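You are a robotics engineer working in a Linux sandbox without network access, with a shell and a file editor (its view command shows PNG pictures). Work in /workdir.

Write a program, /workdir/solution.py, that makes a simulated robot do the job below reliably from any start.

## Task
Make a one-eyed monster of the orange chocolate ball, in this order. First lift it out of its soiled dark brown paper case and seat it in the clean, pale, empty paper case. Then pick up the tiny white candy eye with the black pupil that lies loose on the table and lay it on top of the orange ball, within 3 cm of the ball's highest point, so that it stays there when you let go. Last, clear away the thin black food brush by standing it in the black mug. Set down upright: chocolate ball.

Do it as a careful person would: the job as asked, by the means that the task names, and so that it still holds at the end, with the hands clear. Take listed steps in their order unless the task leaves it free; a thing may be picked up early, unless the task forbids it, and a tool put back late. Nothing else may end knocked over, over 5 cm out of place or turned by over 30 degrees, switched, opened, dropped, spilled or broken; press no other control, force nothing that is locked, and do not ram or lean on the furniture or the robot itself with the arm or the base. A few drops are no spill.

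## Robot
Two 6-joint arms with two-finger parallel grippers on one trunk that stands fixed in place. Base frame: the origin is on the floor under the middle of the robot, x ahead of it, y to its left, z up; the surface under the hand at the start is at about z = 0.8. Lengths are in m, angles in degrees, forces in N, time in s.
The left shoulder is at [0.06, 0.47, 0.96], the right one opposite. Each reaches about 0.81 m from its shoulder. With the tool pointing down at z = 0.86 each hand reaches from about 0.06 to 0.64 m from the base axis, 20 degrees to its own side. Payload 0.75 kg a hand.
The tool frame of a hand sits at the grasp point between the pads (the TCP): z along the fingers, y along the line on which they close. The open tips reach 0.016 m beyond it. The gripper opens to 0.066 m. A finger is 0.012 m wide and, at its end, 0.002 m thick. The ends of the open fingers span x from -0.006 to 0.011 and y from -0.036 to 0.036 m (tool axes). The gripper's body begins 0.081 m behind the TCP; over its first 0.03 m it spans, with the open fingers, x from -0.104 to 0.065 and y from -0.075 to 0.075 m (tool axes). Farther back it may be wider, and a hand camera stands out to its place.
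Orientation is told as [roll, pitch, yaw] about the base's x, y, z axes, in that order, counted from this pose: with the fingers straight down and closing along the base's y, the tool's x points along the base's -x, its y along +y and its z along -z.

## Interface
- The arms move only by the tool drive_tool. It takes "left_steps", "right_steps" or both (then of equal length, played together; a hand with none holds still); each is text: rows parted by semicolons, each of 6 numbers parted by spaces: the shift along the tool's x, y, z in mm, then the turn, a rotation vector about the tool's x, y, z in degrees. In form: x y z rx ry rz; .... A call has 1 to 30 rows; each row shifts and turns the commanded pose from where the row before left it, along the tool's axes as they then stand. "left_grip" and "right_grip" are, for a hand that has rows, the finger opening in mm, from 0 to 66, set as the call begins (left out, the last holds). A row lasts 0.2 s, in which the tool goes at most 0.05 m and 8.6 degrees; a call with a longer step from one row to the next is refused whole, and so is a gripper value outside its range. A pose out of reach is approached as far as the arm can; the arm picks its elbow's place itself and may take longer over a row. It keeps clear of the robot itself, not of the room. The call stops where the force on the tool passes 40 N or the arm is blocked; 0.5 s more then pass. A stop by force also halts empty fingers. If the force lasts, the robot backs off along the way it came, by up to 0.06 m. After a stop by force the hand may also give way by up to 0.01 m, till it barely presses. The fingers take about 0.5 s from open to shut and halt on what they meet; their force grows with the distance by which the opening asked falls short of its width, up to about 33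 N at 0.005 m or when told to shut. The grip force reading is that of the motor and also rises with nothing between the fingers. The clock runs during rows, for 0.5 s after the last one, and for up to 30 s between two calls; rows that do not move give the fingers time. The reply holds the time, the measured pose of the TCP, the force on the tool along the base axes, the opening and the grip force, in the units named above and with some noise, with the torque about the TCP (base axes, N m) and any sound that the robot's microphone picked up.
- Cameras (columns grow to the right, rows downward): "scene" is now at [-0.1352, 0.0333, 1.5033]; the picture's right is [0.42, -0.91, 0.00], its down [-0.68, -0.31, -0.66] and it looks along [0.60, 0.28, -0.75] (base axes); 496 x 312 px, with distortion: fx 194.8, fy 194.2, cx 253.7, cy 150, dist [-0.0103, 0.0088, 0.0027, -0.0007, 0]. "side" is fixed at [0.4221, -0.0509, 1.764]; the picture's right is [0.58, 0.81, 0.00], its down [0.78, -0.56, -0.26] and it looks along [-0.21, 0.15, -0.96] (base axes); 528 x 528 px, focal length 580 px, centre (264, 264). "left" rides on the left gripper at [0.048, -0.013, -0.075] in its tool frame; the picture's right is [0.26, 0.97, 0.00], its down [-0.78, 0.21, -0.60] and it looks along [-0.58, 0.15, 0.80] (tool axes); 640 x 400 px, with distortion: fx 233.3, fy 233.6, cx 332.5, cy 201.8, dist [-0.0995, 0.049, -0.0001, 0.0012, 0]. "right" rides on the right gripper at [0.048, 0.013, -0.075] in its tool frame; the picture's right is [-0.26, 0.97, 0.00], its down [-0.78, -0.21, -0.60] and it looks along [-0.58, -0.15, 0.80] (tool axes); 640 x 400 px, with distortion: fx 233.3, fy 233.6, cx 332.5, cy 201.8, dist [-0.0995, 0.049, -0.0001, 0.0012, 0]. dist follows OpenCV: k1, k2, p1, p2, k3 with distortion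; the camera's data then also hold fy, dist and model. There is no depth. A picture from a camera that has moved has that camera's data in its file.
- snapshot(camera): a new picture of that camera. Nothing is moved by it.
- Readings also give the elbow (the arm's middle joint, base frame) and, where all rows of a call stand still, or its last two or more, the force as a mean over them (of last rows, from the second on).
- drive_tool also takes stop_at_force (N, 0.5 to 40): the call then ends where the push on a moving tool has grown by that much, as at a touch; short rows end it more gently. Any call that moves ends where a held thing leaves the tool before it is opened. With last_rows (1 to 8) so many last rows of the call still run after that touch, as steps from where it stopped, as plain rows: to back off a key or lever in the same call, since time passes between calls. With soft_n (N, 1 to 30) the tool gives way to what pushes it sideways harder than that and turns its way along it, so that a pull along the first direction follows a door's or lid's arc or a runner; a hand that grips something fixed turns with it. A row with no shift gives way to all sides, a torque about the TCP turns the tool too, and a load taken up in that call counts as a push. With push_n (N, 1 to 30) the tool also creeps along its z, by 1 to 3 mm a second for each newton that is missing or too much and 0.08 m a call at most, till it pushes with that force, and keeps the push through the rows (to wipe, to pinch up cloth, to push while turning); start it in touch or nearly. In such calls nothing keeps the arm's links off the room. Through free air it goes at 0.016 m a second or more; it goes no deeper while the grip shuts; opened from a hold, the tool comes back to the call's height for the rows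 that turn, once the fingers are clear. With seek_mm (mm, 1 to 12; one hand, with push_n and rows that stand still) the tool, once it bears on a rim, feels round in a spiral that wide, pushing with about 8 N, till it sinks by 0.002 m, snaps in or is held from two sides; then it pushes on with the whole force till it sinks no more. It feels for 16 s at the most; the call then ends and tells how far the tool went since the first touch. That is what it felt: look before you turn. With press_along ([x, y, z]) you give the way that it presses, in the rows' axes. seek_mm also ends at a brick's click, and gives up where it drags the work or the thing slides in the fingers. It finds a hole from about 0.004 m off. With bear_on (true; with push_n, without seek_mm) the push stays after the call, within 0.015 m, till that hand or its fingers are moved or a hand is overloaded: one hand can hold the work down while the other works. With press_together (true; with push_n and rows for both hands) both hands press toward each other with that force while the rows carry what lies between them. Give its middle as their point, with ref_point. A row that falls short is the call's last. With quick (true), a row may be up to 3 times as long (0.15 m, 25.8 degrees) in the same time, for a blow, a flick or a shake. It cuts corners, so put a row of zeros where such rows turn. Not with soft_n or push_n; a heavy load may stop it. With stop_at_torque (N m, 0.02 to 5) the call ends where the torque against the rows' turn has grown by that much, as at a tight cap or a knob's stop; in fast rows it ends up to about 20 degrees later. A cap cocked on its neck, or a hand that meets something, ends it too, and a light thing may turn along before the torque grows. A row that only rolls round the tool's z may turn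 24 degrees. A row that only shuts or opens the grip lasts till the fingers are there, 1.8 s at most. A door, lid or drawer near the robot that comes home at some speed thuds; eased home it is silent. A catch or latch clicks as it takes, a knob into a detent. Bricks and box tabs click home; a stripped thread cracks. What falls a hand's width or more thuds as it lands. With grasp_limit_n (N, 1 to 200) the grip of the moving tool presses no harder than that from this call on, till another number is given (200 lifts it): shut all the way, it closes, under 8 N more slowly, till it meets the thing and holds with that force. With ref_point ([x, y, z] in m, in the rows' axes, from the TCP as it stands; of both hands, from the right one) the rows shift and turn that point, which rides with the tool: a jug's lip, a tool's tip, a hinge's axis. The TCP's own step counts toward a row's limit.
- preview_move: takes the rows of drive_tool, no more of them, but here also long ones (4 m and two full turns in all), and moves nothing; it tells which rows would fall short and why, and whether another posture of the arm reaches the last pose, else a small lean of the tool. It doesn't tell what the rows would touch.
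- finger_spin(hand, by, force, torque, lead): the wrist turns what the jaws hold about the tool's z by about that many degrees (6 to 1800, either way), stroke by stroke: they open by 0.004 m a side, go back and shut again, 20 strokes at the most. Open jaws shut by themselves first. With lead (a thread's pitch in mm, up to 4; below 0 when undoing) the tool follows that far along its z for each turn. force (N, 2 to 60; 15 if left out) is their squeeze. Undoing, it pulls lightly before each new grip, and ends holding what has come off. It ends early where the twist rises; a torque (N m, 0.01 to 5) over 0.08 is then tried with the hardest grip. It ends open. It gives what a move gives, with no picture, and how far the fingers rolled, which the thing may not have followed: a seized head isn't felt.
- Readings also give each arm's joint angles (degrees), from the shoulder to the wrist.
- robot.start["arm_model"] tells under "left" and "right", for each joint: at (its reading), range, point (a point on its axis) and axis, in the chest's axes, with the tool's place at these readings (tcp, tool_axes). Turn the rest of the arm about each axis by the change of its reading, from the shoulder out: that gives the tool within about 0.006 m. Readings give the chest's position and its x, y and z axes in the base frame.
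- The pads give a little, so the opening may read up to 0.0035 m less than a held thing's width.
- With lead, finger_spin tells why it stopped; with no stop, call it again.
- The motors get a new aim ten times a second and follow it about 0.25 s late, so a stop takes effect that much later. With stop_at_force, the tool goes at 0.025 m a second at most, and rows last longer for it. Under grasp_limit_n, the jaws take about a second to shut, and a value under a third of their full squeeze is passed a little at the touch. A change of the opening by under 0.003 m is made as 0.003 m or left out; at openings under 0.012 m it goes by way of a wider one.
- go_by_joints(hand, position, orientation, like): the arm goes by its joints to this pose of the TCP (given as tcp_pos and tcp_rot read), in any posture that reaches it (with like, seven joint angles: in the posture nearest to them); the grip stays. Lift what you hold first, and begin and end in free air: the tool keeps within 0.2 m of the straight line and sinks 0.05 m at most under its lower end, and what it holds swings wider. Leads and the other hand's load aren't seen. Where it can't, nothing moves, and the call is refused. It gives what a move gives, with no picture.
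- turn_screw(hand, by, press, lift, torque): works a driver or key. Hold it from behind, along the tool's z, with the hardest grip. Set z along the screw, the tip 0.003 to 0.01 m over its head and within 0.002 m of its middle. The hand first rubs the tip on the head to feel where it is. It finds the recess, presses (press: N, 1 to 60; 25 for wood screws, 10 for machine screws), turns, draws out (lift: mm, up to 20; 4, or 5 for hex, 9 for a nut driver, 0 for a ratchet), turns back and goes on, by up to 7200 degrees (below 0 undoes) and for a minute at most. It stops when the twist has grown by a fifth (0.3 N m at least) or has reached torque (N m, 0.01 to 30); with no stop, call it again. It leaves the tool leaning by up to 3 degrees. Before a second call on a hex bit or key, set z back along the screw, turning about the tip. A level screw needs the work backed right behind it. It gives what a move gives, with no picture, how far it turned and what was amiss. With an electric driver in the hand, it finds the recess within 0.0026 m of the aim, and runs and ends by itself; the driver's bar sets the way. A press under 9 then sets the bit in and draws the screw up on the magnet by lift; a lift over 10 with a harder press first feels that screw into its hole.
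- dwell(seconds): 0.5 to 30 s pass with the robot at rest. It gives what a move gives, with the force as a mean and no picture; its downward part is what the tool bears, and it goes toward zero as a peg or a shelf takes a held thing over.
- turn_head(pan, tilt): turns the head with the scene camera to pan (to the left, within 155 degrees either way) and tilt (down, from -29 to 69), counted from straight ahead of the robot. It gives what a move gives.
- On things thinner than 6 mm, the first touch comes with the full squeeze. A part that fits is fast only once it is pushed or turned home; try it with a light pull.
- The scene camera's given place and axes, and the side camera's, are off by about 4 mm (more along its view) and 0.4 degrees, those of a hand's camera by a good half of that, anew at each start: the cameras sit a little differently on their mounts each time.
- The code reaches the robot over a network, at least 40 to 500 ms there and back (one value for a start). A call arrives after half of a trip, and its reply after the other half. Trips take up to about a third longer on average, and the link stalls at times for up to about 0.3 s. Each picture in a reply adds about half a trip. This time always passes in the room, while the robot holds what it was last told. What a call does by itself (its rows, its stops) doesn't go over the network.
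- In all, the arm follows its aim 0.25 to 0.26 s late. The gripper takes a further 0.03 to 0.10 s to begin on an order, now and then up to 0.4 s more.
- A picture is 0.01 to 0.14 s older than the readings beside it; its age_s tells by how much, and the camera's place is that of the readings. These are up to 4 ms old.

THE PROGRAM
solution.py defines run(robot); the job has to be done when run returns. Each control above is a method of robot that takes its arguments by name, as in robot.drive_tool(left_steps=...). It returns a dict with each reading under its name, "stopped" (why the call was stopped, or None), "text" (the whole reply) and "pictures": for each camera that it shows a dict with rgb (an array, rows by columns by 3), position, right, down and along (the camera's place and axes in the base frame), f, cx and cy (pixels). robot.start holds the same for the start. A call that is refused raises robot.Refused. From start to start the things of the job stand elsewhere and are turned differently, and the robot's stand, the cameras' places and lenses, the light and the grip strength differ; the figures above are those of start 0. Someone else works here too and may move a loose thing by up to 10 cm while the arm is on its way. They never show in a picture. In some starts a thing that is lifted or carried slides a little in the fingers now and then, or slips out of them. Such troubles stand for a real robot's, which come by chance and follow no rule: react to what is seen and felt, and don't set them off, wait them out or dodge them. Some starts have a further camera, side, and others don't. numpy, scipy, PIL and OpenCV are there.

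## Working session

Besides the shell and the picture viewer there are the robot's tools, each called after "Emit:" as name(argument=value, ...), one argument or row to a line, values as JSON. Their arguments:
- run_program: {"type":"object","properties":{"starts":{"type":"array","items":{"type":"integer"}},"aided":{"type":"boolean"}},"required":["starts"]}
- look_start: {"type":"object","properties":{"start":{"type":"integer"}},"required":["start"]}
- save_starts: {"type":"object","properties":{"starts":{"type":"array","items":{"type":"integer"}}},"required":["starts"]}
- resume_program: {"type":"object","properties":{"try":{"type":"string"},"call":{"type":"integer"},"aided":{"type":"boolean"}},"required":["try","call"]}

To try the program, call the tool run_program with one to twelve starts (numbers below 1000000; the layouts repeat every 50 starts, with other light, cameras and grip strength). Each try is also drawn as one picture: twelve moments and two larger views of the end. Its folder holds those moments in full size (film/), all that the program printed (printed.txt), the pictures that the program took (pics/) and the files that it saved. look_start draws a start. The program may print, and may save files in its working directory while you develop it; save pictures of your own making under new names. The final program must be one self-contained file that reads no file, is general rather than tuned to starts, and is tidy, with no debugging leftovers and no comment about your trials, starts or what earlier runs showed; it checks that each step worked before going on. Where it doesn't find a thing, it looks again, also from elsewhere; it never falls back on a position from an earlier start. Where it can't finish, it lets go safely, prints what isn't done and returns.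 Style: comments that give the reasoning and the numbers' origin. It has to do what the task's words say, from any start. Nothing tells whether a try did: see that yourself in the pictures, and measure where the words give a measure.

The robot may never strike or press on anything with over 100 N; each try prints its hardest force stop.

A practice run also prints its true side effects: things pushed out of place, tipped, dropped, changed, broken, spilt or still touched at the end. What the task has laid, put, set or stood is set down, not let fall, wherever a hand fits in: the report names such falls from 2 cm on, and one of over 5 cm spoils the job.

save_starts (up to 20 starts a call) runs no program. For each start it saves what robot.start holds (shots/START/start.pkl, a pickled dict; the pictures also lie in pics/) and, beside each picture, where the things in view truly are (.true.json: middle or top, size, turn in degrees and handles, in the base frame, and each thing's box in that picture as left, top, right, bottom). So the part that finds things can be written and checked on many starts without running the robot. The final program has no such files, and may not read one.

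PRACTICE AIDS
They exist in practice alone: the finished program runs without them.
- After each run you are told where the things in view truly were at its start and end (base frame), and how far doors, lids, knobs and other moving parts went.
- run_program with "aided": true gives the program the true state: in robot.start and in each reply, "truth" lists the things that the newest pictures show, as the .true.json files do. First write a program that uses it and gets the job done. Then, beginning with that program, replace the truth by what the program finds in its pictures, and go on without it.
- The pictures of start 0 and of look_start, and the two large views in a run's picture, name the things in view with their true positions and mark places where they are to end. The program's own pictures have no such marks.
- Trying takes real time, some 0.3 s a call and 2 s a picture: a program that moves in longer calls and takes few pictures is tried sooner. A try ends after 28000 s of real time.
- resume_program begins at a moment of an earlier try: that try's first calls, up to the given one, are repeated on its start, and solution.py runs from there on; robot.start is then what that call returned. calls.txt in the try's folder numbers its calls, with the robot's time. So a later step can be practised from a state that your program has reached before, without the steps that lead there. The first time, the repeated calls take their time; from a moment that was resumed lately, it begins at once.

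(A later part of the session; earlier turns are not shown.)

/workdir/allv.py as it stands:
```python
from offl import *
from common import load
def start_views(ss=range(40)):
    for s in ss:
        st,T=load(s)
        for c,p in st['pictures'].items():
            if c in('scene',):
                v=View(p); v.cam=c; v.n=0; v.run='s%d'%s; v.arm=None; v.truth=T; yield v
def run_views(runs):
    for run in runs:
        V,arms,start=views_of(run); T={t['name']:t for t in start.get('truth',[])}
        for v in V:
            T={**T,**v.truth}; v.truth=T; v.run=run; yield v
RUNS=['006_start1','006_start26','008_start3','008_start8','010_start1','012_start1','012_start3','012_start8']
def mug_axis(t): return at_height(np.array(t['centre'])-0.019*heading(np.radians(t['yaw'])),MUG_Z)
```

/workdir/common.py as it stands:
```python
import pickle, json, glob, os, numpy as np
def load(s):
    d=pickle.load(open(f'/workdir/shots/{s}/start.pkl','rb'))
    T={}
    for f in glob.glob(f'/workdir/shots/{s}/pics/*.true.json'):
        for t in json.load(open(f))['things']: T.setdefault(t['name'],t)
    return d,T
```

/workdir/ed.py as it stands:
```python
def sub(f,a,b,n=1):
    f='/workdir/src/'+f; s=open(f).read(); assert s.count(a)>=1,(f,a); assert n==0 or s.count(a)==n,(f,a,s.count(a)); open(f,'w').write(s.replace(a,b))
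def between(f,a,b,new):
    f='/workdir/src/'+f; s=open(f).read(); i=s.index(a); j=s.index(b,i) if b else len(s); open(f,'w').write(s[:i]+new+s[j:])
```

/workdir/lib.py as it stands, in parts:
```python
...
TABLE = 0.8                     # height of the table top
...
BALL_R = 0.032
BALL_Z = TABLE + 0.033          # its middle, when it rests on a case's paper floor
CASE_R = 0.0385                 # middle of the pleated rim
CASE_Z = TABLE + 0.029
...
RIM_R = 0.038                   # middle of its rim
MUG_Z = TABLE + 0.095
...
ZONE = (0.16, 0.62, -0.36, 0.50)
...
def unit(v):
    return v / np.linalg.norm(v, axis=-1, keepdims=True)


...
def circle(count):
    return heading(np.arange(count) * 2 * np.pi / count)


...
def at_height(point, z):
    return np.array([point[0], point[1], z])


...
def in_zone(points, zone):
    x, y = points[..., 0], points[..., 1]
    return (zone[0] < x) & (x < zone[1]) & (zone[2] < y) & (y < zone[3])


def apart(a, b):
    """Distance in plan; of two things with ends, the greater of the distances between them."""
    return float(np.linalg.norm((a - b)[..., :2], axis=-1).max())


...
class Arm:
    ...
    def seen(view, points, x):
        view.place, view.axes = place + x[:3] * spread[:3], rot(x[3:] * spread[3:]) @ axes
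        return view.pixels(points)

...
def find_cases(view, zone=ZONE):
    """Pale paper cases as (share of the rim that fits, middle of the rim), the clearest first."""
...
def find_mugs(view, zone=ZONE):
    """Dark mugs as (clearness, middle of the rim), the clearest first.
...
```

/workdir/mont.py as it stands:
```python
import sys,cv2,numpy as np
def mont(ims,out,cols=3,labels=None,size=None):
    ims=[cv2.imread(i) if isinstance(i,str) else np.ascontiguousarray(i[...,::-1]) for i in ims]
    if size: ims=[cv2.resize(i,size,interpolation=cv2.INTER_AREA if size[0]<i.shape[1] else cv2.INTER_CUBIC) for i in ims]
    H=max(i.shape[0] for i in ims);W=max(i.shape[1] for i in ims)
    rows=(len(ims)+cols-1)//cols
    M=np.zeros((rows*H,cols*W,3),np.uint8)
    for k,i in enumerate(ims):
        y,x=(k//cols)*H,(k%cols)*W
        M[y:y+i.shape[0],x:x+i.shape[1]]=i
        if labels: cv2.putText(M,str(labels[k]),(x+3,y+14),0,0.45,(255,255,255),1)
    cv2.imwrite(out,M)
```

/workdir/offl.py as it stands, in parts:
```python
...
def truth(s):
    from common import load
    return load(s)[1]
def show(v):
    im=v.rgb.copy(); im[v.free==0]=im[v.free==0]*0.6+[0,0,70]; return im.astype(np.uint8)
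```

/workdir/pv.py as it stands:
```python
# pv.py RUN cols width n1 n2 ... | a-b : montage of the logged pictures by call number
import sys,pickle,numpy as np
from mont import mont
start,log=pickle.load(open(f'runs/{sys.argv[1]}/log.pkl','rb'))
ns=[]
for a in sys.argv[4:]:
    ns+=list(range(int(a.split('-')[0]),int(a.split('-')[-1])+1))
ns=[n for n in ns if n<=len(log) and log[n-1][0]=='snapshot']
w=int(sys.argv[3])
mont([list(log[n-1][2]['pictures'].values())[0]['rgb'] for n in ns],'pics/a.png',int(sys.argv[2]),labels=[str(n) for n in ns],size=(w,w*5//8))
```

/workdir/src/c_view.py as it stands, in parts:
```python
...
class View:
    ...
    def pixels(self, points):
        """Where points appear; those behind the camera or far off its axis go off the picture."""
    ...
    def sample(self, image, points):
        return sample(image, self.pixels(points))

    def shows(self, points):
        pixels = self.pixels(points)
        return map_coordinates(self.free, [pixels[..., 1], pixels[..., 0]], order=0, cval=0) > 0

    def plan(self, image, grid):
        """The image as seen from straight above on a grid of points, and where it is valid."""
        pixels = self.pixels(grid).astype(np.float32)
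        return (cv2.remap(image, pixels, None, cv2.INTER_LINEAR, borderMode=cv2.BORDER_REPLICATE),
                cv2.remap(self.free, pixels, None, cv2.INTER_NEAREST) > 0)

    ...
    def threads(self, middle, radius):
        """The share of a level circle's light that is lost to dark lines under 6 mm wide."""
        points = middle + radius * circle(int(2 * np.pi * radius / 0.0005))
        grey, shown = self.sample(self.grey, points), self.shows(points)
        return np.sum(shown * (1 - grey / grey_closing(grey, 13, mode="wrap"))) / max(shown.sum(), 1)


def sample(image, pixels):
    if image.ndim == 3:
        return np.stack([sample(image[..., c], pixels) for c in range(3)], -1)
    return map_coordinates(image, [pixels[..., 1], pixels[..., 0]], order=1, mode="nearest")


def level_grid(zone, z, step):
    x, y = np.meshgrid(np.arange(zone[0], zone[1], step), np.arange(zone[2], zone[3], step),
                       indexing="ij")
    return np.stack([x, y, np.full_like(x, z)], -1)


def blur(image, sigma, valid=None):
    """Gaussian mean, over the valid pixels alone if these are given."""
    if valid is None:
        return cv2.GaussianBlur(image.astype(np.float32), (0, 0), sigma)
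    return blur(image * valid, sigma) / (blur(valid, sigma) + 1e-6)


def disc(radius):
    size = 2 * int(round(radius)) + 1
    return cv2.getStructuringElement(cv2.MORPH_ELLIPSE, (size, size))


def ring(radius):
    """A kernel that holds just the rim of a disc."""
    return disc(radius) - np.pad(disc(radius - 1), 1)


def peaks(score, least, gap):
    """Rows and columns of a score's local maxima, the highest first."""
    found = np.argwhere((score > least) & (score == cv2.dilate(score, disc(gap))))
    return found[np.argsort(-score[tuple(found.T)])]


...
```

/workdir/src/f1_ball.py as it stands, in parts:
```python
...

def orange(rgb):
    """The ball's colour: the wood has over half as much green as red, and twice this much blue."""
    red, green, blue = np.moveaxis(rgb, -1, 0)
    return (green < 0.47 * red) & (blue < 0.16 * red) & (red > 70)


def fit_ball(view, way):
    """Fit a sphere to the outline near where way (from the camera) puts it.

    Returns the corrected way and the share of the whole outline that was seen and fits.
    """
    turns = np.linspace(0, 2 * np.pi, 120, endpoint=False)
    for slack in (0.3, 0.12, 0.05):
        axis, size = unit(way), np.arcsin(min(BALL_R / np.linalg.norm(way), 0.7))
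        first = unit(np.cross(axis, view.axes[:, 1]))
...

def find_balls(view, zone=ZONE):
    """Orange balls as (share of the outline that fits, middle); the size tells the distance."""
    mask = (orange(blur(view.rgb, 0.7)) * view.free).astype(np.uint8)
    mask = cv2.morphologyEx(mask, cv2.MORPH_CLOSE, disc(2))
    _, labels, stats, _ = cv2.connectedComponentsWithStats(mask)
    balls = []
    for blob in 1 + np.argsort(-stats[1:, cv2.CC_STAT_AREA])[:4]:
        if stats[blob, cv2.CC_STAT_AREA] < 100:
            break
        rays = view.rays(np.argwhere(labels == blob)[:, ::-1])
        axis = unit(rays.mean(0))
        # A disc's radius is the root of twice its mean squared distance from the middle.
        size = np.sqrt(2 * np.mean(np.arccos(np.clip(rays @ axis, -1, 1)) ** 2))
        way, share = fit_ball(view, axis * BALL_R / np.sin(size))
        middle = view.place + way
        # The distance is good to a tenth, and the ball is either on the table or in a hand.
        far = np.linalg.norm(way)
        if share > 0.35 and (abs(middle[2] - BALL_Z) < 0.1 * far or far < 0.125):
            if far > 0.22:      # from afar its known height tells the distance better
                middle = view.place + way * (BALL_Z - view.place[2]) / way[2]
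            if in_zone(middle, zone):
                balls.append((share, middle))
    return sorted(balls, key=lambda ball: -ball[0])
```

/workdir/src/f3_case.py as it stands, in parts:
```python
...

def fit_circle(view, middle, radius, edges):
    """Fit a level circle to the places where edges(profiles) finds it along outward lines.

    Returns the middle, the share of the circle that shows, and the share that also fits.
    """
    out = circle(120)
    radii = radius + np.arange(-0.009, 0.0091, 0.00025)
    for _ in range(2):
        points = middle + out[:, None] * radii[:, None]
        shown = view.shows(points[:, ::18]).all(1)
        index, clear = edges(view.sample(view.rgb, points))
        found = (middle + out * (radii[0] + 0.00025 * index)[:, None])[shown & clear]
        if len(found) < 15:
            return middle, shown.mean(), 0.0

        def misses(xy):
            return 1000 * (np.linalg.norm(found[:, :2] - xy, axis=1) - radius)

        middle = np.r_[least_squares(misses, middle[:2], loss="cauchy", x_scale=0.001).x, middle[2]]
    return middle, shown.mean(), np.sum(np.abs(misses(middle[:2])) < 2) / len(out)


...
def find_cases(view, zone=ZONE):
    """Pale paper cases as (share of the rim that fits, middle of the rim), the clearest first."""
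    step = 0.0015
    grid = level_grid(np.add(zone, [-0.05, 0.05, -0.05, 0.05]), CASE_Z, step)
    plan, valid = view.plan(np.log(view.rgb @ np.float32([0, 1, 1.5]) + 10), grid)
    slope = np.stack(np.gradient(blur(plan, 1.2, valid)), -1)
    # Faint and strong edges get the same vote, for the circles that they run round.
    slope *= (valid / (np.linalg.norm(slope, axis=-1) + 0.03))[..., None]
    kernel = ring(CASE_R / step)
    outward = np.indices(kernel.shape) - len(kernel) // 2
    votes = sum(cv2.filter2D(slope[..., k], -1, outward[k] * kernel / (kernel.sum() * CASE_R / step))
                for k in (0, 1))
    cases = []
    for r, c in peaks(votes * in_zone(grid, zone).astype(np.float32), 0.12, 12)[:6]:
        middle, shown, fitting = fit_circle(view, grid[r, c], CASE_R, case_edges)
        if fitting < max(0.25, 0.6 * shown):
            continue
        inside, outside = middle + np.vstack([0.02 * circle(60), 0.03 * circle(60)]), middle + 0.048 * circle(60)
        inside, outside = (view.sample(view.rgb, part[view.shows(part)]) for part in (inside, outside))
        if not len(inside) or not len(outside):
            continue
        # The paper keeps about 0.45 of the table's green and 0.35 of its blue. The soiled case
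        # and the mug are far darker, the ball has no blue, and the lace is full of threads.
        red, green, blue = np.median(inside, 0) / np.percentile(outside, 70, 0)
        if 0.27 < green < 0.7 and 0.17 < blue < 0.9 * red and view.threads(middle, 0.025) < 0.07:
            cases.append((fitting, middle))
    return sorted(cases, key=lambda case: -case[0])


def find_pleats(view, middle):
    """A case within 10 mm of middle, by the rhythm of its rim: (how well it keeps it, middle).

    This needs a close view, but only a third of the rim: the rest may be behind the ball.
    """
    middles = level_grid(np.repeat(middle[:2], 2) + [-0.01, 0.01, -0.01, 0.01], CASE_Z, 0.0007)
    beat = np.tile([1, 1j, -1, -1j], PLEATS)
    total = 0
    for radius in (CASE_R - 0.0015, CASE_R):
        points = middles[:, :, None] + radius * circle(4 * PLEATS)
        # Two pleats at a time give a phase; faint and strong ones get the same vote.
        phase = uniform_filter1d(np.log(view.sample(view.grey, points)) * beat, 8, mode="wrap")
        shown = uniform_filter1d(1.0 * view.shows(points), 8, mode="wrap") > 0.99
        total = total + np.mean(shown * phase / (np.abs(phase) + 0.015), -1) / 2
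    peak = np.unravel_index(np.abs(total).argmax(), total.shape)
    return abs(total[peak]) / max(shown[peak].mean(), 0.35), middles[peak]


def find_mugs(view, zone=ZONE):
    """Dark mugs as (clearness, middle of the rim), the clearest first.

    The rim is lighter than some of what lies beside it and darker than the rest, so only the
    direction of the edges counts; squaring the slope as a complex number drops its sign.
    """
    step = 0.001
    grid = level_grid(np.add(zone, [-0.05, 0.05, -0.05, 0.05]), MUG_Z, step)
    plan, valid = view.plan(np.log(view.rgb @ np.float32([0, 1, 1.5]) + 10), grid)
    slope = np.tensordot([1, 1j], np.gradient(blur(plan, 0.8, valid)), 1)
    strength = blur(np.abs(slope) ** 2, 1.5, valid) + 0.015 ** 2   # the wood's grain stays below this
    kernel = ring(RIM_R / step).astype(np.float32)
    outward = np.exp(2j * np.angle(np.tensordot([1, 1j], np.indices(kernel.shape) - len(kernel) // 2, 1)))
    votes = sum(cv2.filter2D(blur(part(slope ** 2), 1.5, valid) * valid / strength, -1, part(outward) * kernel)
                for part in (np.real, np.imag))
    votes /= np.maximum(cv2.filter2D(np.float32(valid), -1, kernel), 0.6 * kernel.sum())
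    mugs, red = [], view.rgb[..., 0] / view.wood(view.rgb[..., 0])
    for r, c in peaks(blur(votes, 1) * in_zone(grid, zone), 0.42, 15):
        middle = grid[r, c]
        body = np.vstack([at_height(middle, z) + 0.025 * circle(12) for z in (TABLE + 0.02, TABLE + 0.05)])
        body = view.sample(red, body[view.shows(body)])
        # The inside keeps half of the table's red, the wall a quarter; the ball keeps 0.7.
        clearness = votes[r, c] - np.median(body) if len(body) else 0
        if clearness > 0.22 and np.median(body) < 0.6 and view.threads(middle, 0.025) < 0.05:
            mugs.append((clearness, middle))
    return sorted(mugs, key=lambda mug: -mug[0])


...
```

```bash
cd /workdir; cat > e1.py <<'E'
from ed import *
between('f3_case.py','        body = np.vstack([at_height(middle, z)','    return sorted(mugs','''        body = np.vstack([at_height(middle, z) + 0.025 * circle(12) for z in (TABLE + 0.02, TABLE + 0.05)])
        body, ground = (view.seen(red, part) for part in (body, at_height(middle, TABLE) + 0.07 * circle(36)))
        # The inside keeps half of the table's red and the wall a quarter, but the ball 0.7.
        clearness = votes[r, c] - np.median(body)
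        if (clearness > 0.22 and np.median(body) < 0.6 and np.percentile(ground, 75) > 0.65
                and view.threads(middle, 0.025) < 0.05):
            mugs.append((clearness, middle))
''')
between('f3_case.py','        inside, outside = middle + np.vstack','        # The paper keeps','''        inside = view.seen(view.rgb, middle + np.vstack([0.02 * circle(60), 0.03 * circle(60)]))
        outside = view.seen(view.rgb, middle + 0.048 * circle(60))
''')
sub('c_view.py','''    def plan(self, image, grid):''','''    def seen(self, image, points):
        """The image at those of the points that show; not a number if none does."""
        values, shown = self.sample(image, points), self.shows(points)
        return values[shown] if shown.any() else values * np.nan

    def plan(self, image, grid):''')
between('f1_ball.py','def orange','def fit_ball','''def orange(rgb, share=0.47):
    """The ball's colour: the wood has over half as much green as red, and twice this much blue."""
    red, green, blue = np.moveaxis(rgb, -1, 0)
    return (green < share * red) & (blue < 0.16 * red) & (red > 70)


''')
between('f1_ball.py','def find_balls',None,'''def ball_guesses(view):
    """Ways from the camera to where balls would fill the widest orange patches.

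    A brown thing behind the ball may merge with it, so a narrower range of hues is tried too.
    """
    for share in (0.47, 0.37):
        mask = (orange(blur(view.rgb, 0.7), share) * view.free).astype(np.uint8)
        outlines = cv2.findContours(cv2.morphologyEx(mask, cv2.MORPH_OPEN, disc(2)), cv2.RETR_EXTERNAL,
                                    cv2.CHAIN_APPROX_NONE)[0]
        for outline in sorted(outlines, key=cv2.contourArea)[-3:]:
            patch = cv2.fillPoly(np.zeros_like(mask), [outline], 1)     # with its highlights
            if patch.sum() > 80:
                rays = view.rays(np.argwhere(patch)[::3, ::-1])
                axis = unit(rays.mean(0))
                # A disc's radius is the root of twice its mean squared distance from the middle.
                size = np.sqrt(2 * np.mean(np.arccos(np.clip(rays @ axis, -1, 1)) ** 2))
                yield axis * BALL_R / np.sin(size)


def find_balls(view, zone=ZONE):
    """Orange balls on the table as (share of the outline that fits, middle), the clearest first."""
    balls = []
    guesses = [np.array([np.mean(zone[:2]), np.mean(zone[2:]), BALL_Z]) - view.place]
    for guess in guesses + list(ball_guesses(view)):
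        way, share = fit_ball(view, guess)
        middle, far = view.place + way, np.linalg.norm(way)
        # The size tells the distance to a tenth; from afar the known height tells it better.
        if share > 0.35 and abs(middle[2] - BALL_Z) < 0.1 * far:
            if far > 0.22:
                middle = view.place + way * (BALL_Z - view.place[2]) / way[2]
            if in_zone(middle, zone):
                balls.append((share, middle))
    return sorted(balls, key=lambda ball: -ball[0])


''')
E
python e1.py; python t24.py mug | tail -12 | cut -c1-150;  python t24.py ball | cut -c1-400; python t24.py "clean case" | cut -c1-400
```

```text
[(0.33, '012_3', 247, 1.0, 0.25), (0.34, '012_3', 289, 1.0, 0.25), (0.35, '012_3', 298, 1.0, 0.25), (0.36, '012_3', 295, 1.0, 0.25), (0.38, '012_3', 2
false 12
0.45 ('006_start26', 21, 'right', array([ 0.25, -0.04,  0.9 ]), array([-0.21, -0.3 ,  0.  ]))
0.35 ('s34', 0, 'scene', array([ 0.57, -0.32,  0.9 ]), array([ 0.15, -0.55,  0.  ]))
0.35 ('s18', 0, 'scene', array([ 0.6 , -0.33,  0.9 ]), array([ 0.16, -0.53,  0.  ]))
0.35 ('006_start26', 19, 'right', array([ 0.23, -0.18,  0.9 ]), array([-0.23, -0.44,  0.  ]))
0.3 ('006_start1', 6, 'left', array([0.24, 0.27, 0.9 ]), array([-0.21,  0.07,  0.  ]))
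0.29 ('010_start1', 19, 'left', array([0.24, 0.27, 0.9 ]), array([-0.21,  0.07,  0.  ]))
0.28 ('012_start3', 4, 'right', array([ 0.21, -0.18,  0.9 ]), array([-0.18, -0.43,  0.  ]))
0.28 ('006_start1', 19, 'right', array([ 0.25, -0.19,  0.9 ]), array([-0.2 , -0.39,  0.  ]))
0.26 ('012_start1', 4, 'right', array([ 0.25, -0.19,  0.9 ]), array([-0.2 , -0.39,  0.  ]))
0.25 ('010_start1', 4, 'right', array([ 0.25, -0.19,  0.9 ]), array([-0.2 , -0.39,  0.  ]))
scene 71 missed 1 [0.39 0.55 0.69 0.73 0.8 ]
[(-9.0, 's34', 0, 1.0, 0.92), (0.39, '012_3', 71, 0.9, 0.91), (0.47, '012_8', 149, 0.8, 0.85), (0.52, '012_8', 40, 0.8, 0.88), (0.53, '012_1', 72, 0.7, 0.91), (0.57, '012_8', 103, 0.9, 0.85), (0.58, '012_1', 40, 0.7, 0.91), (0.59, '012_3', 37, 1.0, 0.88), (0.62, 's22', 0, 1.0, 0.91), (0.63, '006_1', 4, 1.0, 0.91), (0.63, 's26', 0, 1.0, 0.91), (0.65, 's7', 0, 1.0, 0.88)]
hand 171 missed 25 [0.36 0.5  0.62 0.7  0.8 ]
[(-9.0, '012_3', 52, 0.9, 0.09), (-9.0, '008_3', 48, 0.9, 0.09), (-9.0, '010_1', 63, 0.9, 0.09), (-9.0, '012_1', 53, 0.8, 0.09), (-9.0, '010_1', 83, 0.9, 0.09), (-9.0, '010_1', 141, 0.9, 0.09), (-9.0, '010_1', 121, 0.9, 0.09), (-9.0, '010_1', 101, 0.9, 0.09), (-9.0, '010_1', 45, 0.9, 0.09), (-9.0, '010_1', 183, 0.9, 0.09), (-9.0, '012_1', 84, 0.8, 0.09), (-9.0, '012_3', 88, 0.9, 0.09)]
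false 0
scene 67 missed 7 [0.41 0.44 0.64 0.7  0.76]
[(-9.0, 's14', 0, 1.0, 0.87), (-9.0, 's6', 0, 1.0, 0.9), (-9.0, 's34', 0, 1.0, 0.91), (-9.0, 's2', 0, 1.0, 0.91), (-9.0, 's28', 0, 1.0, 0.92), (-9.0, 's36', 0, 1.0, 0.92), (-9.0, '012_1', 129, 1.0, 1.01), (0.41, '012_1', 69, 0.7, 0.91), (0.42, '010_1', 172, 0.7, 0.91), (0.42, '010_1', 131, 0.7, 0.91), (0.44, '012_1', 37, 0.8, 0.91), (0.48, '012_8', 37, 0.8, 0.87)]
hand 74 missed 10 [0.42 0.49 0.62 0.74 0.88]
[(-9.0, '012_1', 117, 1.0, 0.25), (-9.0, '010_1', 75, 1.0, 0.28), (-9.0, '010_1', 174, 1.0, 0.28), (-9.0, '012_1', 107, 1.0, 0.29), (-9.0, '012_1', 113, 0.8, 0.3), (-9.0, '012_3', 25, 0.8, 0.3), (-9.0, '012_3', 23, 0.7, 0.3), (-9.0, '008_3', 24, 0.7, 0.31), (-9.0, '012_8', 23, 0.8, 0.33), (-9.0, '012_1', 102, 1.0, 0.35), (0.42, '008_3', 26, 0.7, 0.3), (0.46, '012_3', 6, 0.9, 0.33)]
false 49
1.0 ('s30', 0, 'scene', array([0.37, 0.22, 0.83]), array([-0.03,  0.13,  0.02]))
0.98 ('s29', 0, 'scene', array([0.49, 0.26, 0.83]), array([0.03, 0.25, 0.02]))
0.96 ('s35', 0, 'scene', array([0.46, 0.29, 0.83]), array([0.03, 0.24, 0.02]))
0.95 ('s33', 0, 'scene', array([0.47, 0.29, 0.83]), array([0.06, 0.24, 0.02]))
0.93 ('s21', 0, 'scene', array([0.41, 0.34, 0.83]), array([0.09, 0.26, 0.02]))
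0.92 ('s3', 0, 'scene', array([0.47, 0.28, 0.83]), array([0.07, 0.21, 0.02]))
0.89 ('s16', 0, 'scene', array([0.46, 0.39, 0.83]), array([0.04, 0.25, 0.02]))
0.89 ('s24', 0, 'scene', array([0.44, 0.37, 0.83]), array([0.03, 0.24, 0.02]))
0.85 ('s10', 0, 'scene', array([0.44, 0.33, 0.83]), array([0.01, 0.26, 0.02]))
0.85 ('s20', 0, 'scene', array([0.43, 0.26, 0.83]), array([0.03, 0.25, 0.02]))
```

```bash
cd /workdir; cat > t26.py <<'E'
from allv import *
ims=[];lab=[]
want={'006_start26':(21,19),'006_start1':(6,19),'012_start1':(117,107),'010_start1':(75,),'012_start3':(25,)}
for run,ns in want.items():
  for v in run_views([run]):
    if v.n in ns:
        im=show(v).copy()
        for s,p in find_mugs(v): cv2.polylines(im,[v.pixels(p+RIM_R*circle(30)).astype(np.int32)],True,(0,255,0))
        for s,p in find_cases(v): cv2.polylines(im,[v.pixels(p+RIM_R*circle(30)).astype(np.int32)],True,(0,255,255))
        ims.append(im[:260]); lab.append(run+':'+str(v.n))
mont(ims,'pics/a.png',3,labels=lab,size=(512,208))
P=np.array([[load(s)[1][n]['centre'][:2] for n in ('mug','chocolate bomb','paper case','candy eye','food brush')] for s in range(40) if all(n in load(s)[1] for n in ('mug','chocolate bomb','paper case','candy eye','food brush'))])
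print(len(P));print((1000*P.min(0)).T,(1000*P.max(0)).T)
E
python t26.py
```

```text
36
[[ 304.  430.  318.  236.  266.]
 [ 153. -140.  -17. -171.  -22.]] [[480. 480. 485. 495. 393.]
 [361. -40. 142. 109. 223.]]
```

View /workdir/pics/a.png

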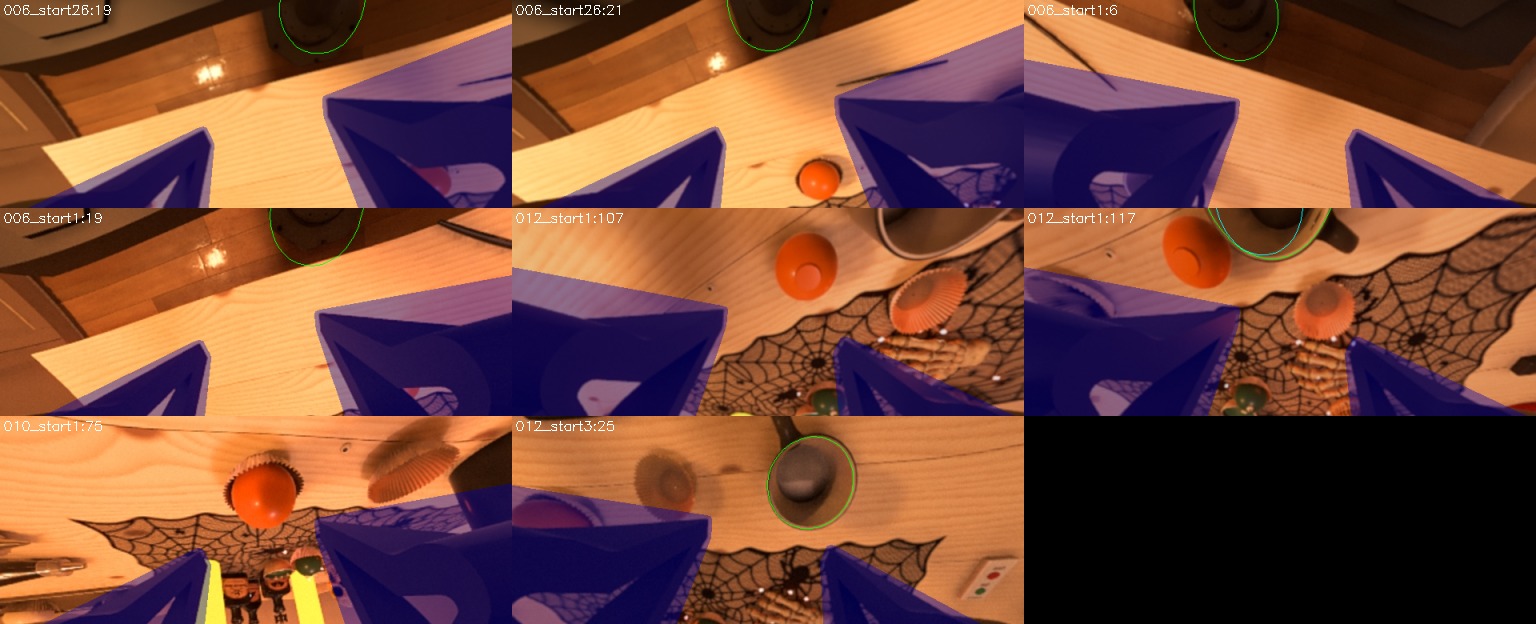

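```bash
cd /workdir; cp src/f3_case.py old/f3_case_v2.py; cat > e1.py <<'E'
from ed import *
between('f3_case.py','def fit_circle','def find_pleats','''def find_rims(view, zone, z, radius, fuzz):
    """Level circles at height z that edges run along, as (share of the circle, middle).

    A rim is lighter than some of what lies beside it and darker than the rest, so only the
    direction of the edges counts: squaring the slope as a complex number drops its sign.
    Details finer than fuzz are left out.
    """
    step = 0.001
    grid = level_grid(np.add(zone, [-0.05, 0.05, -0.05, 0.05]), z, step)
    plan, valid = view.plan(np.log(view.rgb @ np.float32([0, 1, 1.5]) + 10), grid)
    slope = np.tensordot([1, 1j], np.gradient(blur(plan, fuzz / step, valid)), 1)
    strength = blur(np.abs(slope) ** 2, 1.5, valid) + 0.015 ** 2    # the wood's grain stays below this
    kernel = ring(radius / step).astype(np.float32)
    outward = np.angle(np.tensordot([1, 1j], np.indices(kernel.shape) - len(kernel) // 2, 1))
    votes = sum(cv2.filter2D(blur(part(slope ** 2), 1.5, valid) * valid / strength, -1,
                             part(np.exp(2j * outward)) * kernel) for part in (np.real, np.imag))
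    votes /= np.maximum(cv2.filter2D(np.float32(valid), -1, kernel), 0.6 * kernel.sum())
    return [(votes[r, c], grid[r, c]) for r, c in peaks(blur(votes, 1) * in_zone(grid, zone), 0.35, 15)]


def find_cases(view, zone=ZONE):
    """Pale paper cases as (clearness, middle of the rim), the clearest first."""
    cases, wood = [], np.array([view.wood(view.rgb[..., c]) for c in range(3)])
    for share, middle in find_rims(view, zone, CASE_Z, CASE_R, 0.002):
        inside = view.seen(view.rgb, middle + np.vstack([0.02 * circle(60), 0.03 * circle(60)])) / wood
        cases.append((share, middle, np.percentile(inside, [15, 50, 85], 0), view.threads(middle, 0.025), find_pleats(view, middle)))
    return cases


''')
between('f3_case.py','def find_mugs','        body = np.vstack','''def find_mugs(view, zone=ZONE):
    """Dark mugs as (clearness, middle of the rim), the clearest first."""
    mugs, red = [], view.rgb[..., 0] / view.wood(view.rgb[..., 0])
    for share, middle in find_rims(view, zone, MUG_Z, RIM_R, 0.0008):
''')
sub('f3_case.py','votes[r, c] - np.median(body)','share - np.median(body)')
sub('f3_case.py','np.percentile(ground, 75) > 0.65','np.percentile(ground, 60) > 0.6')
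E
python e1.py; python t24.py mug | cut -c1-250; cat > t28.py <<'E'
from allv import *
rows=[]
for v in itertools.chain(run_views(RUNS),start_views()):
    if 'paper case' not in v.truth or (v.run=='012_start3' and v.n>300): continue
    m=np.array(v.truth['paper case']['centre']); m[2]=CASE_Z
    full=apart(m,np.array(v.truth['chocolate bomb']['centre']))<0.06
    mug=mug_axis(v.truth['mug']); got=None
    for s,p,col,th,(rh,pp) in find_cases(v):
        up=v.place+(p-v.place)*(MUG_Z-v.place[2])/(CASE_Z-v.place[2])
        kind='T' if apart(p,m)<0.025 else 'mug' if apart(up,mug)<0.04 else 'ball' if apart(p,np.array(v.truth['chocolate bomb']['centre']))<0.03 else 'soil' if apart(p,np.array(v.truth['soiled paper case']['centre']))<0.03 else 'F'
        if full and kind=='T': kind='ball'
        if kind=='T': got=1
        rows.append(dict(kind=kind,s=s,col=col,th=th,rh=rh,d=pp-p,e=p-m,run=v.run,n=v.n,cam=v.cam,far=np.linalg.norm(p-v.place),p=p))
    if not got and not full and v.shows(m+CASE_R*circle(36)).mean()>0.7: print('missed',v.run,v.n,v.cam,round(np.linalg.norm(m-v.place),2))
pickle.dump(rows,open('caserows.pkl','wb'))
for k in ('T','mug','ball','soil','F'):
    A=np.array([np.r_[r['s'],r['col'][1],r['col'][0,1],r['col'][2,1],r['col'][1,2]/r['col'][1,0],r['th'],r['rh']] for r in rows if r['kind']==k]); print(k,len(A)); print(np.nanpercentile(A,[0,5,50,95,100],axis=0))
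E
python t28.py
```

```text
scene 88 missed 1 [0.23 0.34 0.5  0.53 0.59]
[(-9.0, 's2', 0, 1.0, 0.88), (0.23, 's22', 0, 1.0, 0.86), (0.23, 's1', 0, 1.0, 0.86), (0.32, 's36', 0, 1.0, 0.88), (0.32, 's27', 0, 1.0, 0.89), (0.34, 's26', 0, 1.0, 0.89), (0.34, 's8', 0, 1.0, 0.83), (0.35, 's11', 0, 1.0, 0.9), (0.36, 's13', 0, 1.0,
hand 42 missed 0 [0.33 0.36 0.46 0.58 0.67]
[(0.33, '012_3', 247, 1.0, 0.25), (0.34, '012_3', 289, 1.0, 0.25), (0.35, '012_3', 298, 1.0, 0.25), (0.36, '012_3', 295, 1.0, 0.25), (0.38, '012_3', 250, 1.0, 0.25), (0.4, '012_3', 292, 1.0, 0.25), (0.4, '012_8', 116, 1.0, 0.25), (0.42, '012_3', 268,
false 27
0.45 ('006_start26', 21, 'right', array([ 0.25, -0.04,  0.9 ]), array([-0.21, -0.3 ,  0.  ]))
0.3 ('006_start1', 6, 'left', array([0.24, 0.27, 0.9 ]), array([-0.21,  0.07,  0.  ]))
0.29 ('012_start3', 231, 'left', array([0.21, 0.06, 0.9 ]), array([-0.19, -0.19,  0.  ]))
0.29 ('010_start1', 19, 'left', array([0.24, 0.27, 0.9 ]), array([-0.21,  0.07,  0.  ]))
0.29 ('008_start8', 5, 'right', array([ 0.21, -0.18,  0.9 ]), array([-0.19, -0.37,  0.  ]))
0.28 ('012_start3', 4, 'right', array([ 0.21, -0.18,  0.9 ]), array([-0.18, -0.43,  0.  ]))
0.28 ('012_start8', 4, 'right', array([ 0.21, -0.18,  0.9 ]), array([-0.19, -0.37,  0.  ]))
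0.28 ('006_start1', 19, 'right', array([ 0.25, -0.19,  0.9 ]), array([-0.2 , -0.39,  0.  ]))
0.27 ('s11', 0, 'scene', array([ 0.61, -0.2 ,  0.9 ]), array([ 0.13, -0.49,  0.  ]))
0.26 ('s24', 0, 'scene', array([ 0.61, -0.23,  0.9 ]), array([ 0.22, -0.57,  0.  ]))Traceback (most recent call last):
  File "/workdir/t28.py", line 8, in <module>
    for s,p,col,th,(rh,pp) in find_cases(v):
                              ~~~~~~~~~~^^^
  File "/workdir/lib.py", line 794, in find_cases
    for share, middle in find_rims(view, zone, CASE_Z, CASE_R, 0.002):
                         ~~~~~~~~~^^^^^^^^^^^^^^^^^^^^^^^^^^^^^^^^^^^
  File "/workdir/lib.py", line 783, in find_rims
    kernel = ring(radius / step).astype(np.float32)
             ~~~~^^^^^^^^^^^^^^^
  File "/workdir/lib.py", line 219, in ring
    return disc(radius) - np.pad(disc(radius - 1), 1)
           ~~~~~~~~~~~~~^~~~~~~~~~~~~~~~~~~~~~~~~~~~~
ValueError: operands could not be broadcast together with shapes (77,77) (79,79) 
```

```bash
cd /workdir; cat > e1.py <<'E'
from ed import *
sub('c_view.py','return disc(radius) - np.pad(disc(radius - 1), 1)','return disc(round(radius)) - np.pad(disc(round(radius) - 1), 1)')
sub('f3_case.py','np.percentile(ground, 60) > 0.6','np.percentile(ground, 75) > 0.65')
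E
python e1.py; python t28.py; cat > t29.py <<'E'
from allv import *
o=[]
for v in start_views():
    e=[]
    for y in (-0.15,0.05,0.25):
        g=level_grid((0.1,0.35,y-0.08,y+0.08),TABLE,0.002)
        p=np.percentile(v.sample(v.grey,g),85,axis=1); d=p[4:]-p[:-4]; e.append(g[d.argmax()+2,0,0])
    o.append(e)
print((1000*np.array(o)).T.astype(int))
E
python t29.py
```

```text
Still running in the background as job /tmp/bash_jobs.1000/e14843ffc6ae (pid 4247).
```

```bash
J=/tmp/bash_jobs.1000/e14843ffc6ae; ls $J; cat $J/stdout $J/stderr | tail -60; ps aux | grep python | head
```

```text
pid
rc
stderr
stdout
waiter
[[234 292 278 240 278 234 280 234 230 232 234 276 280 282 242 236 228 226 216 232 240 234 276 288 230 234 286 290 278 288 228 232 230 228 278 232 284 220 232 226]
 [234 290 278 240 278 232 278 234 230 232 236 276 282 280 242 234 226 226 216 234 240 234 276 290 230 234 286 290 278 288 228 230 226 226 278 232 284 218 230 228]
 [236 288 278 242 278 232 278 234 230 232 238 276 284 280 242 234 226 228 216 232 240 234 276 290 230 234 286 288 280 288 228 230 226 226 278 232 284 218 230 230]]
bash: line 128:  4251 Killed                     python t28.py
agent     4464  0.0  0.0   4320  2664 ?        S    06:27   0:00 grep python
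```

```bash
cd /workdir; free -m | head -2; sed -i 's/view.threads(middle, 0.025), find_pleats(view, middle)))/view.threads(middle, 0.025), find_pleats(view, middle) if share > 0.45 and np.linalg.norm(middle - view.place) < 0.3 else (np.nan, middle)))/' src/f3_case.py; sed -i 's/for v in itertools.chain(run_views(RUNS),start_views()):/for v in itertools.chain(run_views(["006_start26","008_start8","012_start1","012_start3"]),start_views()):/' t28.py; sed -i 's/    for run in runs:/    for run in runs:\n        V=None/' allv.py; time timeout 500 python t28.py
```

```text
               total        used        free      shared  buff/cache   available
Mem:            3984         349        3438          13         415        3634
missed 012_start1 102 right 0.35
T 120
[[0.37 0.37 0.28 0.22 0.25 0.32 0.35 0.   0.06]
 [0.4  0.52 0.39 0.32 0.36 0.43 0.45 0.   0.11]
 [0.82 0.74 0.54 0.43 0.46 0.67 0.6  0.   0.34]
 [0.9  0.98 0.77 0.64 0.58 0.88 0.78 0.03 0.48]
 [0.94 1.03 1.02 0.99 0.68 1.2  0.96 0.05 0.6 ]]
mug 159
[[0.35 0.22 0.17 0.14 0.11 0.21 0.56 0.   0.04]
 [0.38 0.28 0.23 0.19 0.17 0.31 0.63 0.   0.05]
 [0.55 0.44 0.42 0.39 0.29 0.57 0.81 0.   0.1 ]
 [0.81 0.68 0.68 0.61 0.5  0.87 1.3  0.02 0.15]
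 [0.9  0.81 0.87 0.85 0.69 1.05 1.39 0.04 0.2 ]]
ball 211
[[0.36 0.4  0.16 0.   0.04 0.21 0.   0.   0.04]
 [0.39 0.54 0.26 0.   0.13 0.35 0.   0.   0.06]
 [0.7  0.87 0.45 0.03 0.35 0.54 0.04 0.   0.31]
 [0.95 1.07 0.66 0.54 0.47 0.97 0.73 0.03 0.62]
 [0.96 1.2  1.14 1.25 0.54 1.22 1.19 0.06 0.64]]
soil 65
[[0.37 0.11 0.07 0.02 0.03 0.11 0.13 0.   0.13]
 [0.39 0.24 0.11 0.03 0.03 0.28 0.18 0.   0.14]
 [0.75 0.31 0.23 0.13 0.09 0.36 0.39 0.02 0.44]
 [0.94 0.81 0.77 0.77 0.41 0.97 0.91 0.12 0.62]
 [0.95 0.92 0.88 0.82 0.45 1.11 0.99 0.15 0.65]]
F 2041
[[0.35 0.05 0.02 0.   0.   0.03 0.   0.   0.04]
 [0.37 0.18 0.14 0.06 0.06 0.21 0.34 0.   0.08]
 [0.41 0.58 0.54 0.53 0.32 0.66 0.93 0.02 0.17]
 [0.58 1.   1.   1.02 0.93 1.09 1.16 0.1  0.25]
 [0.77 1.7  1.88 1.94 1.77 1.94 1.6  0.17 0.33]]
real	0m51.286s
user	1m12.422s
sys	0m4.045s
```

```bash
cd /workdir; cat > t30.py <<'E'
import pickle,numpy as np,collections
np.set_printoptions(precision=2,suppress=True,linewidth=200)
R=pickle.load(open('caserows.pkl','rb'))
def ok(r,s=0.55):
    c=r['col']; return r['s']>s and c[0,1]>0.3 and c[0,2]>0.15 and c[1,2]<0.85*c[1,0] and c[1,1]<0.88 and r['th']<0.05
for s in (0.45,0.55,0.65): print(s,collections.Counter((r['kind'],r['cam']=='scene') for r in R if ok(r,s)))
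views=collections.defaultdict(list)
for r in R:
    if r['kind']=='T': views[r['run'],r['n'],r['cam']=='scene'].append(r)
print(collections.Counter(k[2] for k in views))
f=lambda r:print(r['kind'],r['run'],r['n'],r['cam'],np.r_[r['s'],r['far'],r['col'][1],r['col'][0,1:],r['th'],r['rh']],r['p'][:2])
for k,rs in views.items():
    if not any(map(ok,rs)): f(max(rs,key=lambda r:r['s']))
for r in R:
    if r['kind'] not in('T','mug') and ok(r): f(r)
print('rh true',np.array([(r['rh'],r['far'],1000*np.linalg.norm(r['d'])) for r in R if r['kind']=='T' and r['rh']==r['rh'] and r['s']>0.55]).T)
E
python t30.py
```

```text
0.45 Counter({('T', True): 58, ('T', False): 49, ('mug', True): 21, ('F', False): 20, ('mug', False): 4, ('soil', False): 3, ('ball', False): 1, ('F', True): 1})
0.55 Counter({('T', True): 52, ('T', False): 43, ('mug', True): 20, ('F', False): 10, ('mug', False): 1, ('ball', False): 1, ('F', True): 1})
0.65 Counter({('T', True): 51, ('T', False): 39, ('mug', True): 17, ('F', False): 2, ('F', True): 1})
Counter({True: 52, False: 52})
T 008_start8 9 right [0.88 0.28 0.5  0.42 0.43 0.37 0.38 0.01 0.37] [ 0.4  -0.02]
T 008_start8 15 right [0.42 0.26 0.37 0.28 0.22 0.25 0.2  0.02  nan] [ 0.4  -0.02]
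T 008_start8 22 left [0.47 0.34 0.53 0.37 0.24 0.36 0.22 0.01  nan] [ 0.4  -0.02]
T 008_start8 47 right [0.4  0.2  0.38 0.32 0.28 0.29 0.25 0.01  nan] [ 0.39 -0.01]
T 012_start1 10 right [0.46 0.3  0.84 0.61 0.51 0.57 0.42 0.01 0.1 ] [0.45 0.05]
T 012_start1 23 left [0.54 0.3  0.71 0.49 0.35 0.39 0.3  0.    nan] [0.46 0.07]
T 012_start1 25 left [0.48 0.29 0.63 0.52 0.43 0.46 0.37 0.01 0.06] [0.45 0.08]
T 012_start1 53 right [0.39 0.23 0.58 0.4  0.3  0.36 0.24 0.02  nan] [0.46 0.08]
T 012_start1 117 left [0.39 0.24 0.99 0.65 0.5  0.5  0.45 0.01  nan] [0.59 0.22]
T 012_start1 129 scene [0.42 1.02 1.01 0.68 0.43 0.6  0.34 0.    nan] [0.6  0.22]
F 006_start26 21 right [0.57 0.38 0.69 0.57 0.56 0.37 0.34 0.03  nan] [ 0.58 -0.03]
F 006_start26 23 right [0.56 0.32 0.7  0.57 0.55 0.37 0.36 0.04  nan] [ 0.58 -0.04]
F 006_start26 25 right [0.61 0.3  0.7  0.55 0.47 0.36 0.29 0.01 0.04] [0.44 0.11]
F 012_start1 6 right [0.57 0.41 0.79 0.6  0.58 0.35 0.32 0.04  nan] [ 0.58 -0.07]
F 012_start1 8 right [0.59 0.38 0.73 0.59 0.58 0.35 0.34 0.04  nan] [ 0.58 -0.07]
F 012_start1 16 right [0.57 0.34 0.68 0.5  0.5  0.32 0.3  0.04  nan] [ 0.59 -0.1 ]
F 012_start1 21 left [0.57 0.29 0.74 0.61 0.43 0.56 0.39 0.01 0.1 ] [0.23 0.01]
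F 012_start1 39 right [0.65 0.26 0.65 0.42 0.32 0.33 0.23 0.01 0.09] [0.45 0.03]
F 012_start1 71 right [0.67 0.26 0.62 0.41 0.32 0.33 0.24 0.01 0.09] [0.45 0.03]
ball 012_start3 27 left [0.57 0.33 0.73 0.65 0.55 0.42 0.33 0.02  nan] [ 0.42 -0.06]
F 012_start3 39 right [0.6  0.25 0.6  0.48 0.39 0.39 0.3  0.01 0.14] [0.39 0.04]
F 012_start3 194 scene [0.75 0.86 0.54 0.52 0.45 0.41 0.26 0.    nan] [0.36 0.24]
rh true [[0.24 0.44 0.48 0.16 0.38 0.32 0.34 0.35 0.3  0.26 0.37 0.45 0.48 0.25 0.45 0.33 0.22 0.47 0.45 0.28 0.31 0.15 0.38 0.47 0.17 0.23 0.39 0.42 0.6  0.43 0.41]
 [0.26 0.23 0.28 0.3  0.22 0.16 0.14 0.14 0.15 0.29 0.28 0.25 0.22 0.29 0.17 0.27 0.26 0.2  0.2  0.28 0.26 0.29 0.3  0.26 0.29 0.29 0.24 0.19 0.21 0.2  0.19]
 [7.74 2.26 1.03 2.8  1.03 0.92 1.3  1.3  3.22 1.3  0.54 3.25 2.47 0.28 0.28 0.54 0.28 0.28 0.28 1.22 7.9  4.4  8.85 0.28 3.05 1.5  1.22 1.84 1.22 0.92 1.03]]
```

```bash
cd /workdir; cp old/f3_case_v2.py src/f3_case.py; cat src/f3_case.py | sed -n 36,60p; sed -n '/^def find_mugs/,/^def handle/p' src/f3_case.py; python lg.py 012_start1 95 104
```

```text
    grid = level_grid(np.add(zone, [-0.05, 0.05, -0.05, 0.05]), CASE_Z, step)
    plan, valid = view.plan(np.log(view.rgb @ np.float32([0, 1, 1.5]) + 10), grid)
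    slope = np.stack(np.gradient(blur(plan, 1.2, valid)), -1)
    # Faint and strong edges get the same vote, for the circles that they run round.
    slope *= (valid / (np.linalg.norm(slope, axis=-1) + 0.03))[..., None]
    kernel = ring(CASE_R / step)
    outward = np.indices(kernel.shape) - len(kernel) // 2
    votes = sum(cv2.filter2D(slope[..., k], -1, outward[k] * kernel / (kernel.sum() * CASE_R / step))
                for k in (0, 1))
    cases = []
    for r, c in peaks(votes * in_zone(grid, zone).astype(np.float32), 0.12, 12)[:6]:
        middle, shown, fitting = fit_circle(view, grid[r, c], CASE_R, case_edges)
        if fitting < max(0.25, 0.6 * shown):
            continue
        inside = view.seen(view.rgb, middle + np.vstack([0.02 * circle(60), 0.03 * circle(60)]))
        outside = view.seen(view.rgb, middle + 0.048 * circle(60))
        # The paper keeps about 0.45 of the table's green and 0.35 of its blue. The soiled case
        # and the mug are far darker, the ball has no blue, and the lace is full of threads.
        red, green, blue = np.median(inside, 0) / np.percentile(outside, 70, 0)
        if 0.27 < green < 0.7 and 0.17 < blue < 0.9 * red and view.threads(middle, 0.025) < 0.07:
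            cases.append((fitting, middle))
    return sorted(cases, key=lambda case: -case[0])


def find_pleats(view, middle):
def find_mugs(view, zone=ZONE):
    """Dark mugs as (clearness, middle of the rim), the clearest first.

    The rim is lighter than some of what lies beside it and darker than the rest, so only the
    direction of the edges counts; squaring the slope as a complex number drops its sign.
    """
    step = 0.001
    grid = level_grid(np.add(zone, [-0.05, 0.05, -0.05, 0.05]), MUG_Z, step)
    plan, valid = view.plan(np.log(view.rgb @ np.float32([0, 1, 1.5]) + 10), grid)
    slope = np.tensordot([1, 1j], np.gradient(blur(plan, 0.8, valid)), 1)
    strength = blur(np.abs(slope) ** 2, 1.5, valid) + 0.015 ** 2   # the wood's grain stays below this
    kernel = ring(RIM_R / step).astype(np.float32)
    outward = np.exp(2j * np.angle(np.tensordot([1, 1j], np.indices(kernel.shape) - len(kernel) // 2, 1)))
    votes = sum(cv2.filter2D(blur(part(slope ** 2), 1.5, valid) * valid / strength, -1, part(outward) * kernel)
                for part in (np.real, np.imag))
    votes /= np.maximum(cv2.filter2D(np.float32(valid), -1, kernel), 0.6 * kernel.sum())
    mugs, red = [], view.rgb[..., 0] / view.wood(view.rgb[..., 0])
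    for r, c in peaks(blur(votes, 1) * in_zone(grid, zone), 0.42, 15):
        middle = grid[r, c]
        body = np.vstack([at_height(middle, z) + 0.025 * circle(12) for z in (TABLE + 0.02, TABLE + 0.05)])
        body, ground = (view.seen(red, part) for part in (body, at_height(middle, TABLE) + 0.07 * circle(36)))
        # The inside keeps half of the table's red and the wall a quarter, but the ball 0.7.
        clearness = votes[r, c] - np.median(body)
        if (clearness > 0.22 and np.median(body) < 0.6 and np.percentile(ground, 75) > 0.65
                and view.threads(middle, 0.025) < 0.05):
            mugs.append((clearness, middle))
    return sorted(mugs, key=lambda mug: -mug[0])


def handle_places(mug, view):
95 199.2 r 11 [ 481.5 -106.6  884.2] F [ 0.7  0.8 -9.9] o 62.7 8.0    chocolate[479 -95 876 -89   1] 
96 203.8 r 17 [ 291.6 -350.6 1065.6] F [11.3  6.2  3.4] o 62.7 8.3    chocolate[ 291 -350 1055 -126   35] 
97 204.9 r 1 [ 291.1 -350.5 1064.7] F [0.1 0.2 6.4] o 62.7 8.3    chocolate[ 290 -350 1054 -126   36] 
98 206.1 l 1 [ 298.6  456.1 1061.8] F [-1.4  0.5  0.5] o 66.0 0.1    chocolate[ 290 -350 1053 -126   36] 
99 211.5 r 18 [427.2  11.5 925.3] F [-11.4 -15.7  -1.6] o 62.7 8.1    chocolate[423  23 916 -78   1] 
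100 212.8 r 2 [427.4  11.7 925.1] F [ 9.3 10.2  0.1] o 62.7 7.9    
101 214.5 r 4 [427.4  11.7 924.8] F [ 8.8 10.6  1.5] o 65.6 0.1 66   chocolate[474 100 832  10 165] paper cas[ 570  209  815 -124    0] 
102   snap  chocolate[507 149 832 -34  90]
103 219.8 r 18 [ 291.6 -348.2 1062.7] F [10.4  5.8  2.7] o 65.6 0.1    chocolate[475 110 832   5 177] paper cas[ 579  217  815 -127    0] 
104 221.0 r 1 [ 291.  -349.8 1062.6] F [-2.1  0.5  0.4] o 65.6 0.0    
```

```bash
cd /workdir; python pv.py 012_start8 3 530 170-184; grep -v touch runs/012_start8/out.txt | tail -12 | cut -c1-150; python lg.py 012_start8 165 184
```

```text
148 # sight mug []
149 # sight mug []
151 # sight brush [array([ 0.19, -0.65,  0.  ,  0.42, -0.71,  0.  ])]
158 # grip brush 0.0043 20.8
161 # sight mug []
162 # sight mug [array([ 4.99, -0.72,  0.  ])]
164 # sight mug [array([-5.57,  0.68,  0.  ])]
164 # plan standing 0.85
166 # sight mug []
167 # sight mug []
174 # sight mug []
175 # sight mug []
165 282.1 l 17 [ 408.9  202.1 1034.7] F [-13.3  19.2  -6.5] o 4.3 20.2    food brus[ 409  200  994 -113   68] 
168 286.0 l 12 [408.3 200.8 935.3] F [ 4.1 -3.4  7.1] o 4.3 20.0    food brus[ 409  199  895 -113   67] 
169 288.0 l 6 [408.8 201.8 922.9] F [ 1.8 -4.9  4.8] o 4.3 20.7    food brus[ 410  200  882 -113   68] 
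170 289.3 l 3 [408.9 202.  920.8] F [ 1.  -2.4  4.8] o 4.3 20.7    food brus[ 410  201  880 -113   68] 
171 290.6 l 3 [409.1 202.3 918.9] F [ 3.8 -6.6  6.3] o 4.3 20.2    food brus[ 411  201  878 -113   68] 
172 291.9 l 3 [410.1 203.1 918.8] F [ 1.6 -2.8  7.2] o 4.3 20.8    food brus[ 411  201  878 -114   67] 
173 293.3 l 3 [410.9 203.9 918.2] F [ 1.  -1.4  8.9] o 4.2 19.9    food brus[ 412  202  878 -114   66] 
176 295.2 l 2 [411.3 204.2 918. ] F [-0.2 -1.3 -1.5] o 4.3 20.6    
177 296.9 l 4 [411.3 204.2 918.1] F [ 0.9 -1.7 -1.7] o 25.3 0.0 25   food brus[ 416  207  875 -117   61] 
178 299.8 l 11 [411.  203.9 963.7] F [-0.8  3.  -8.8] o 25.3 0.0    
179 304.0 l 17 [ 410.3  200.4 1038.3] F [ 16.3 -12.7   6.2] o 25.3 0.1    
181 305.2 r 1 [ 302.  -350.9 1061.9] F [-0.6 -0.2 -0.8] o 23.8 0.1    
182 308.5 l 13 [ 302.7  448.1 1063.3] F [12.5 -2.3  5. ] o 25.3 0.1    
183 309.4 l 1 [ 301.8  449.3 1063.1] F [-7.3  1.4 -4.3] o 25.3 0.1    
```

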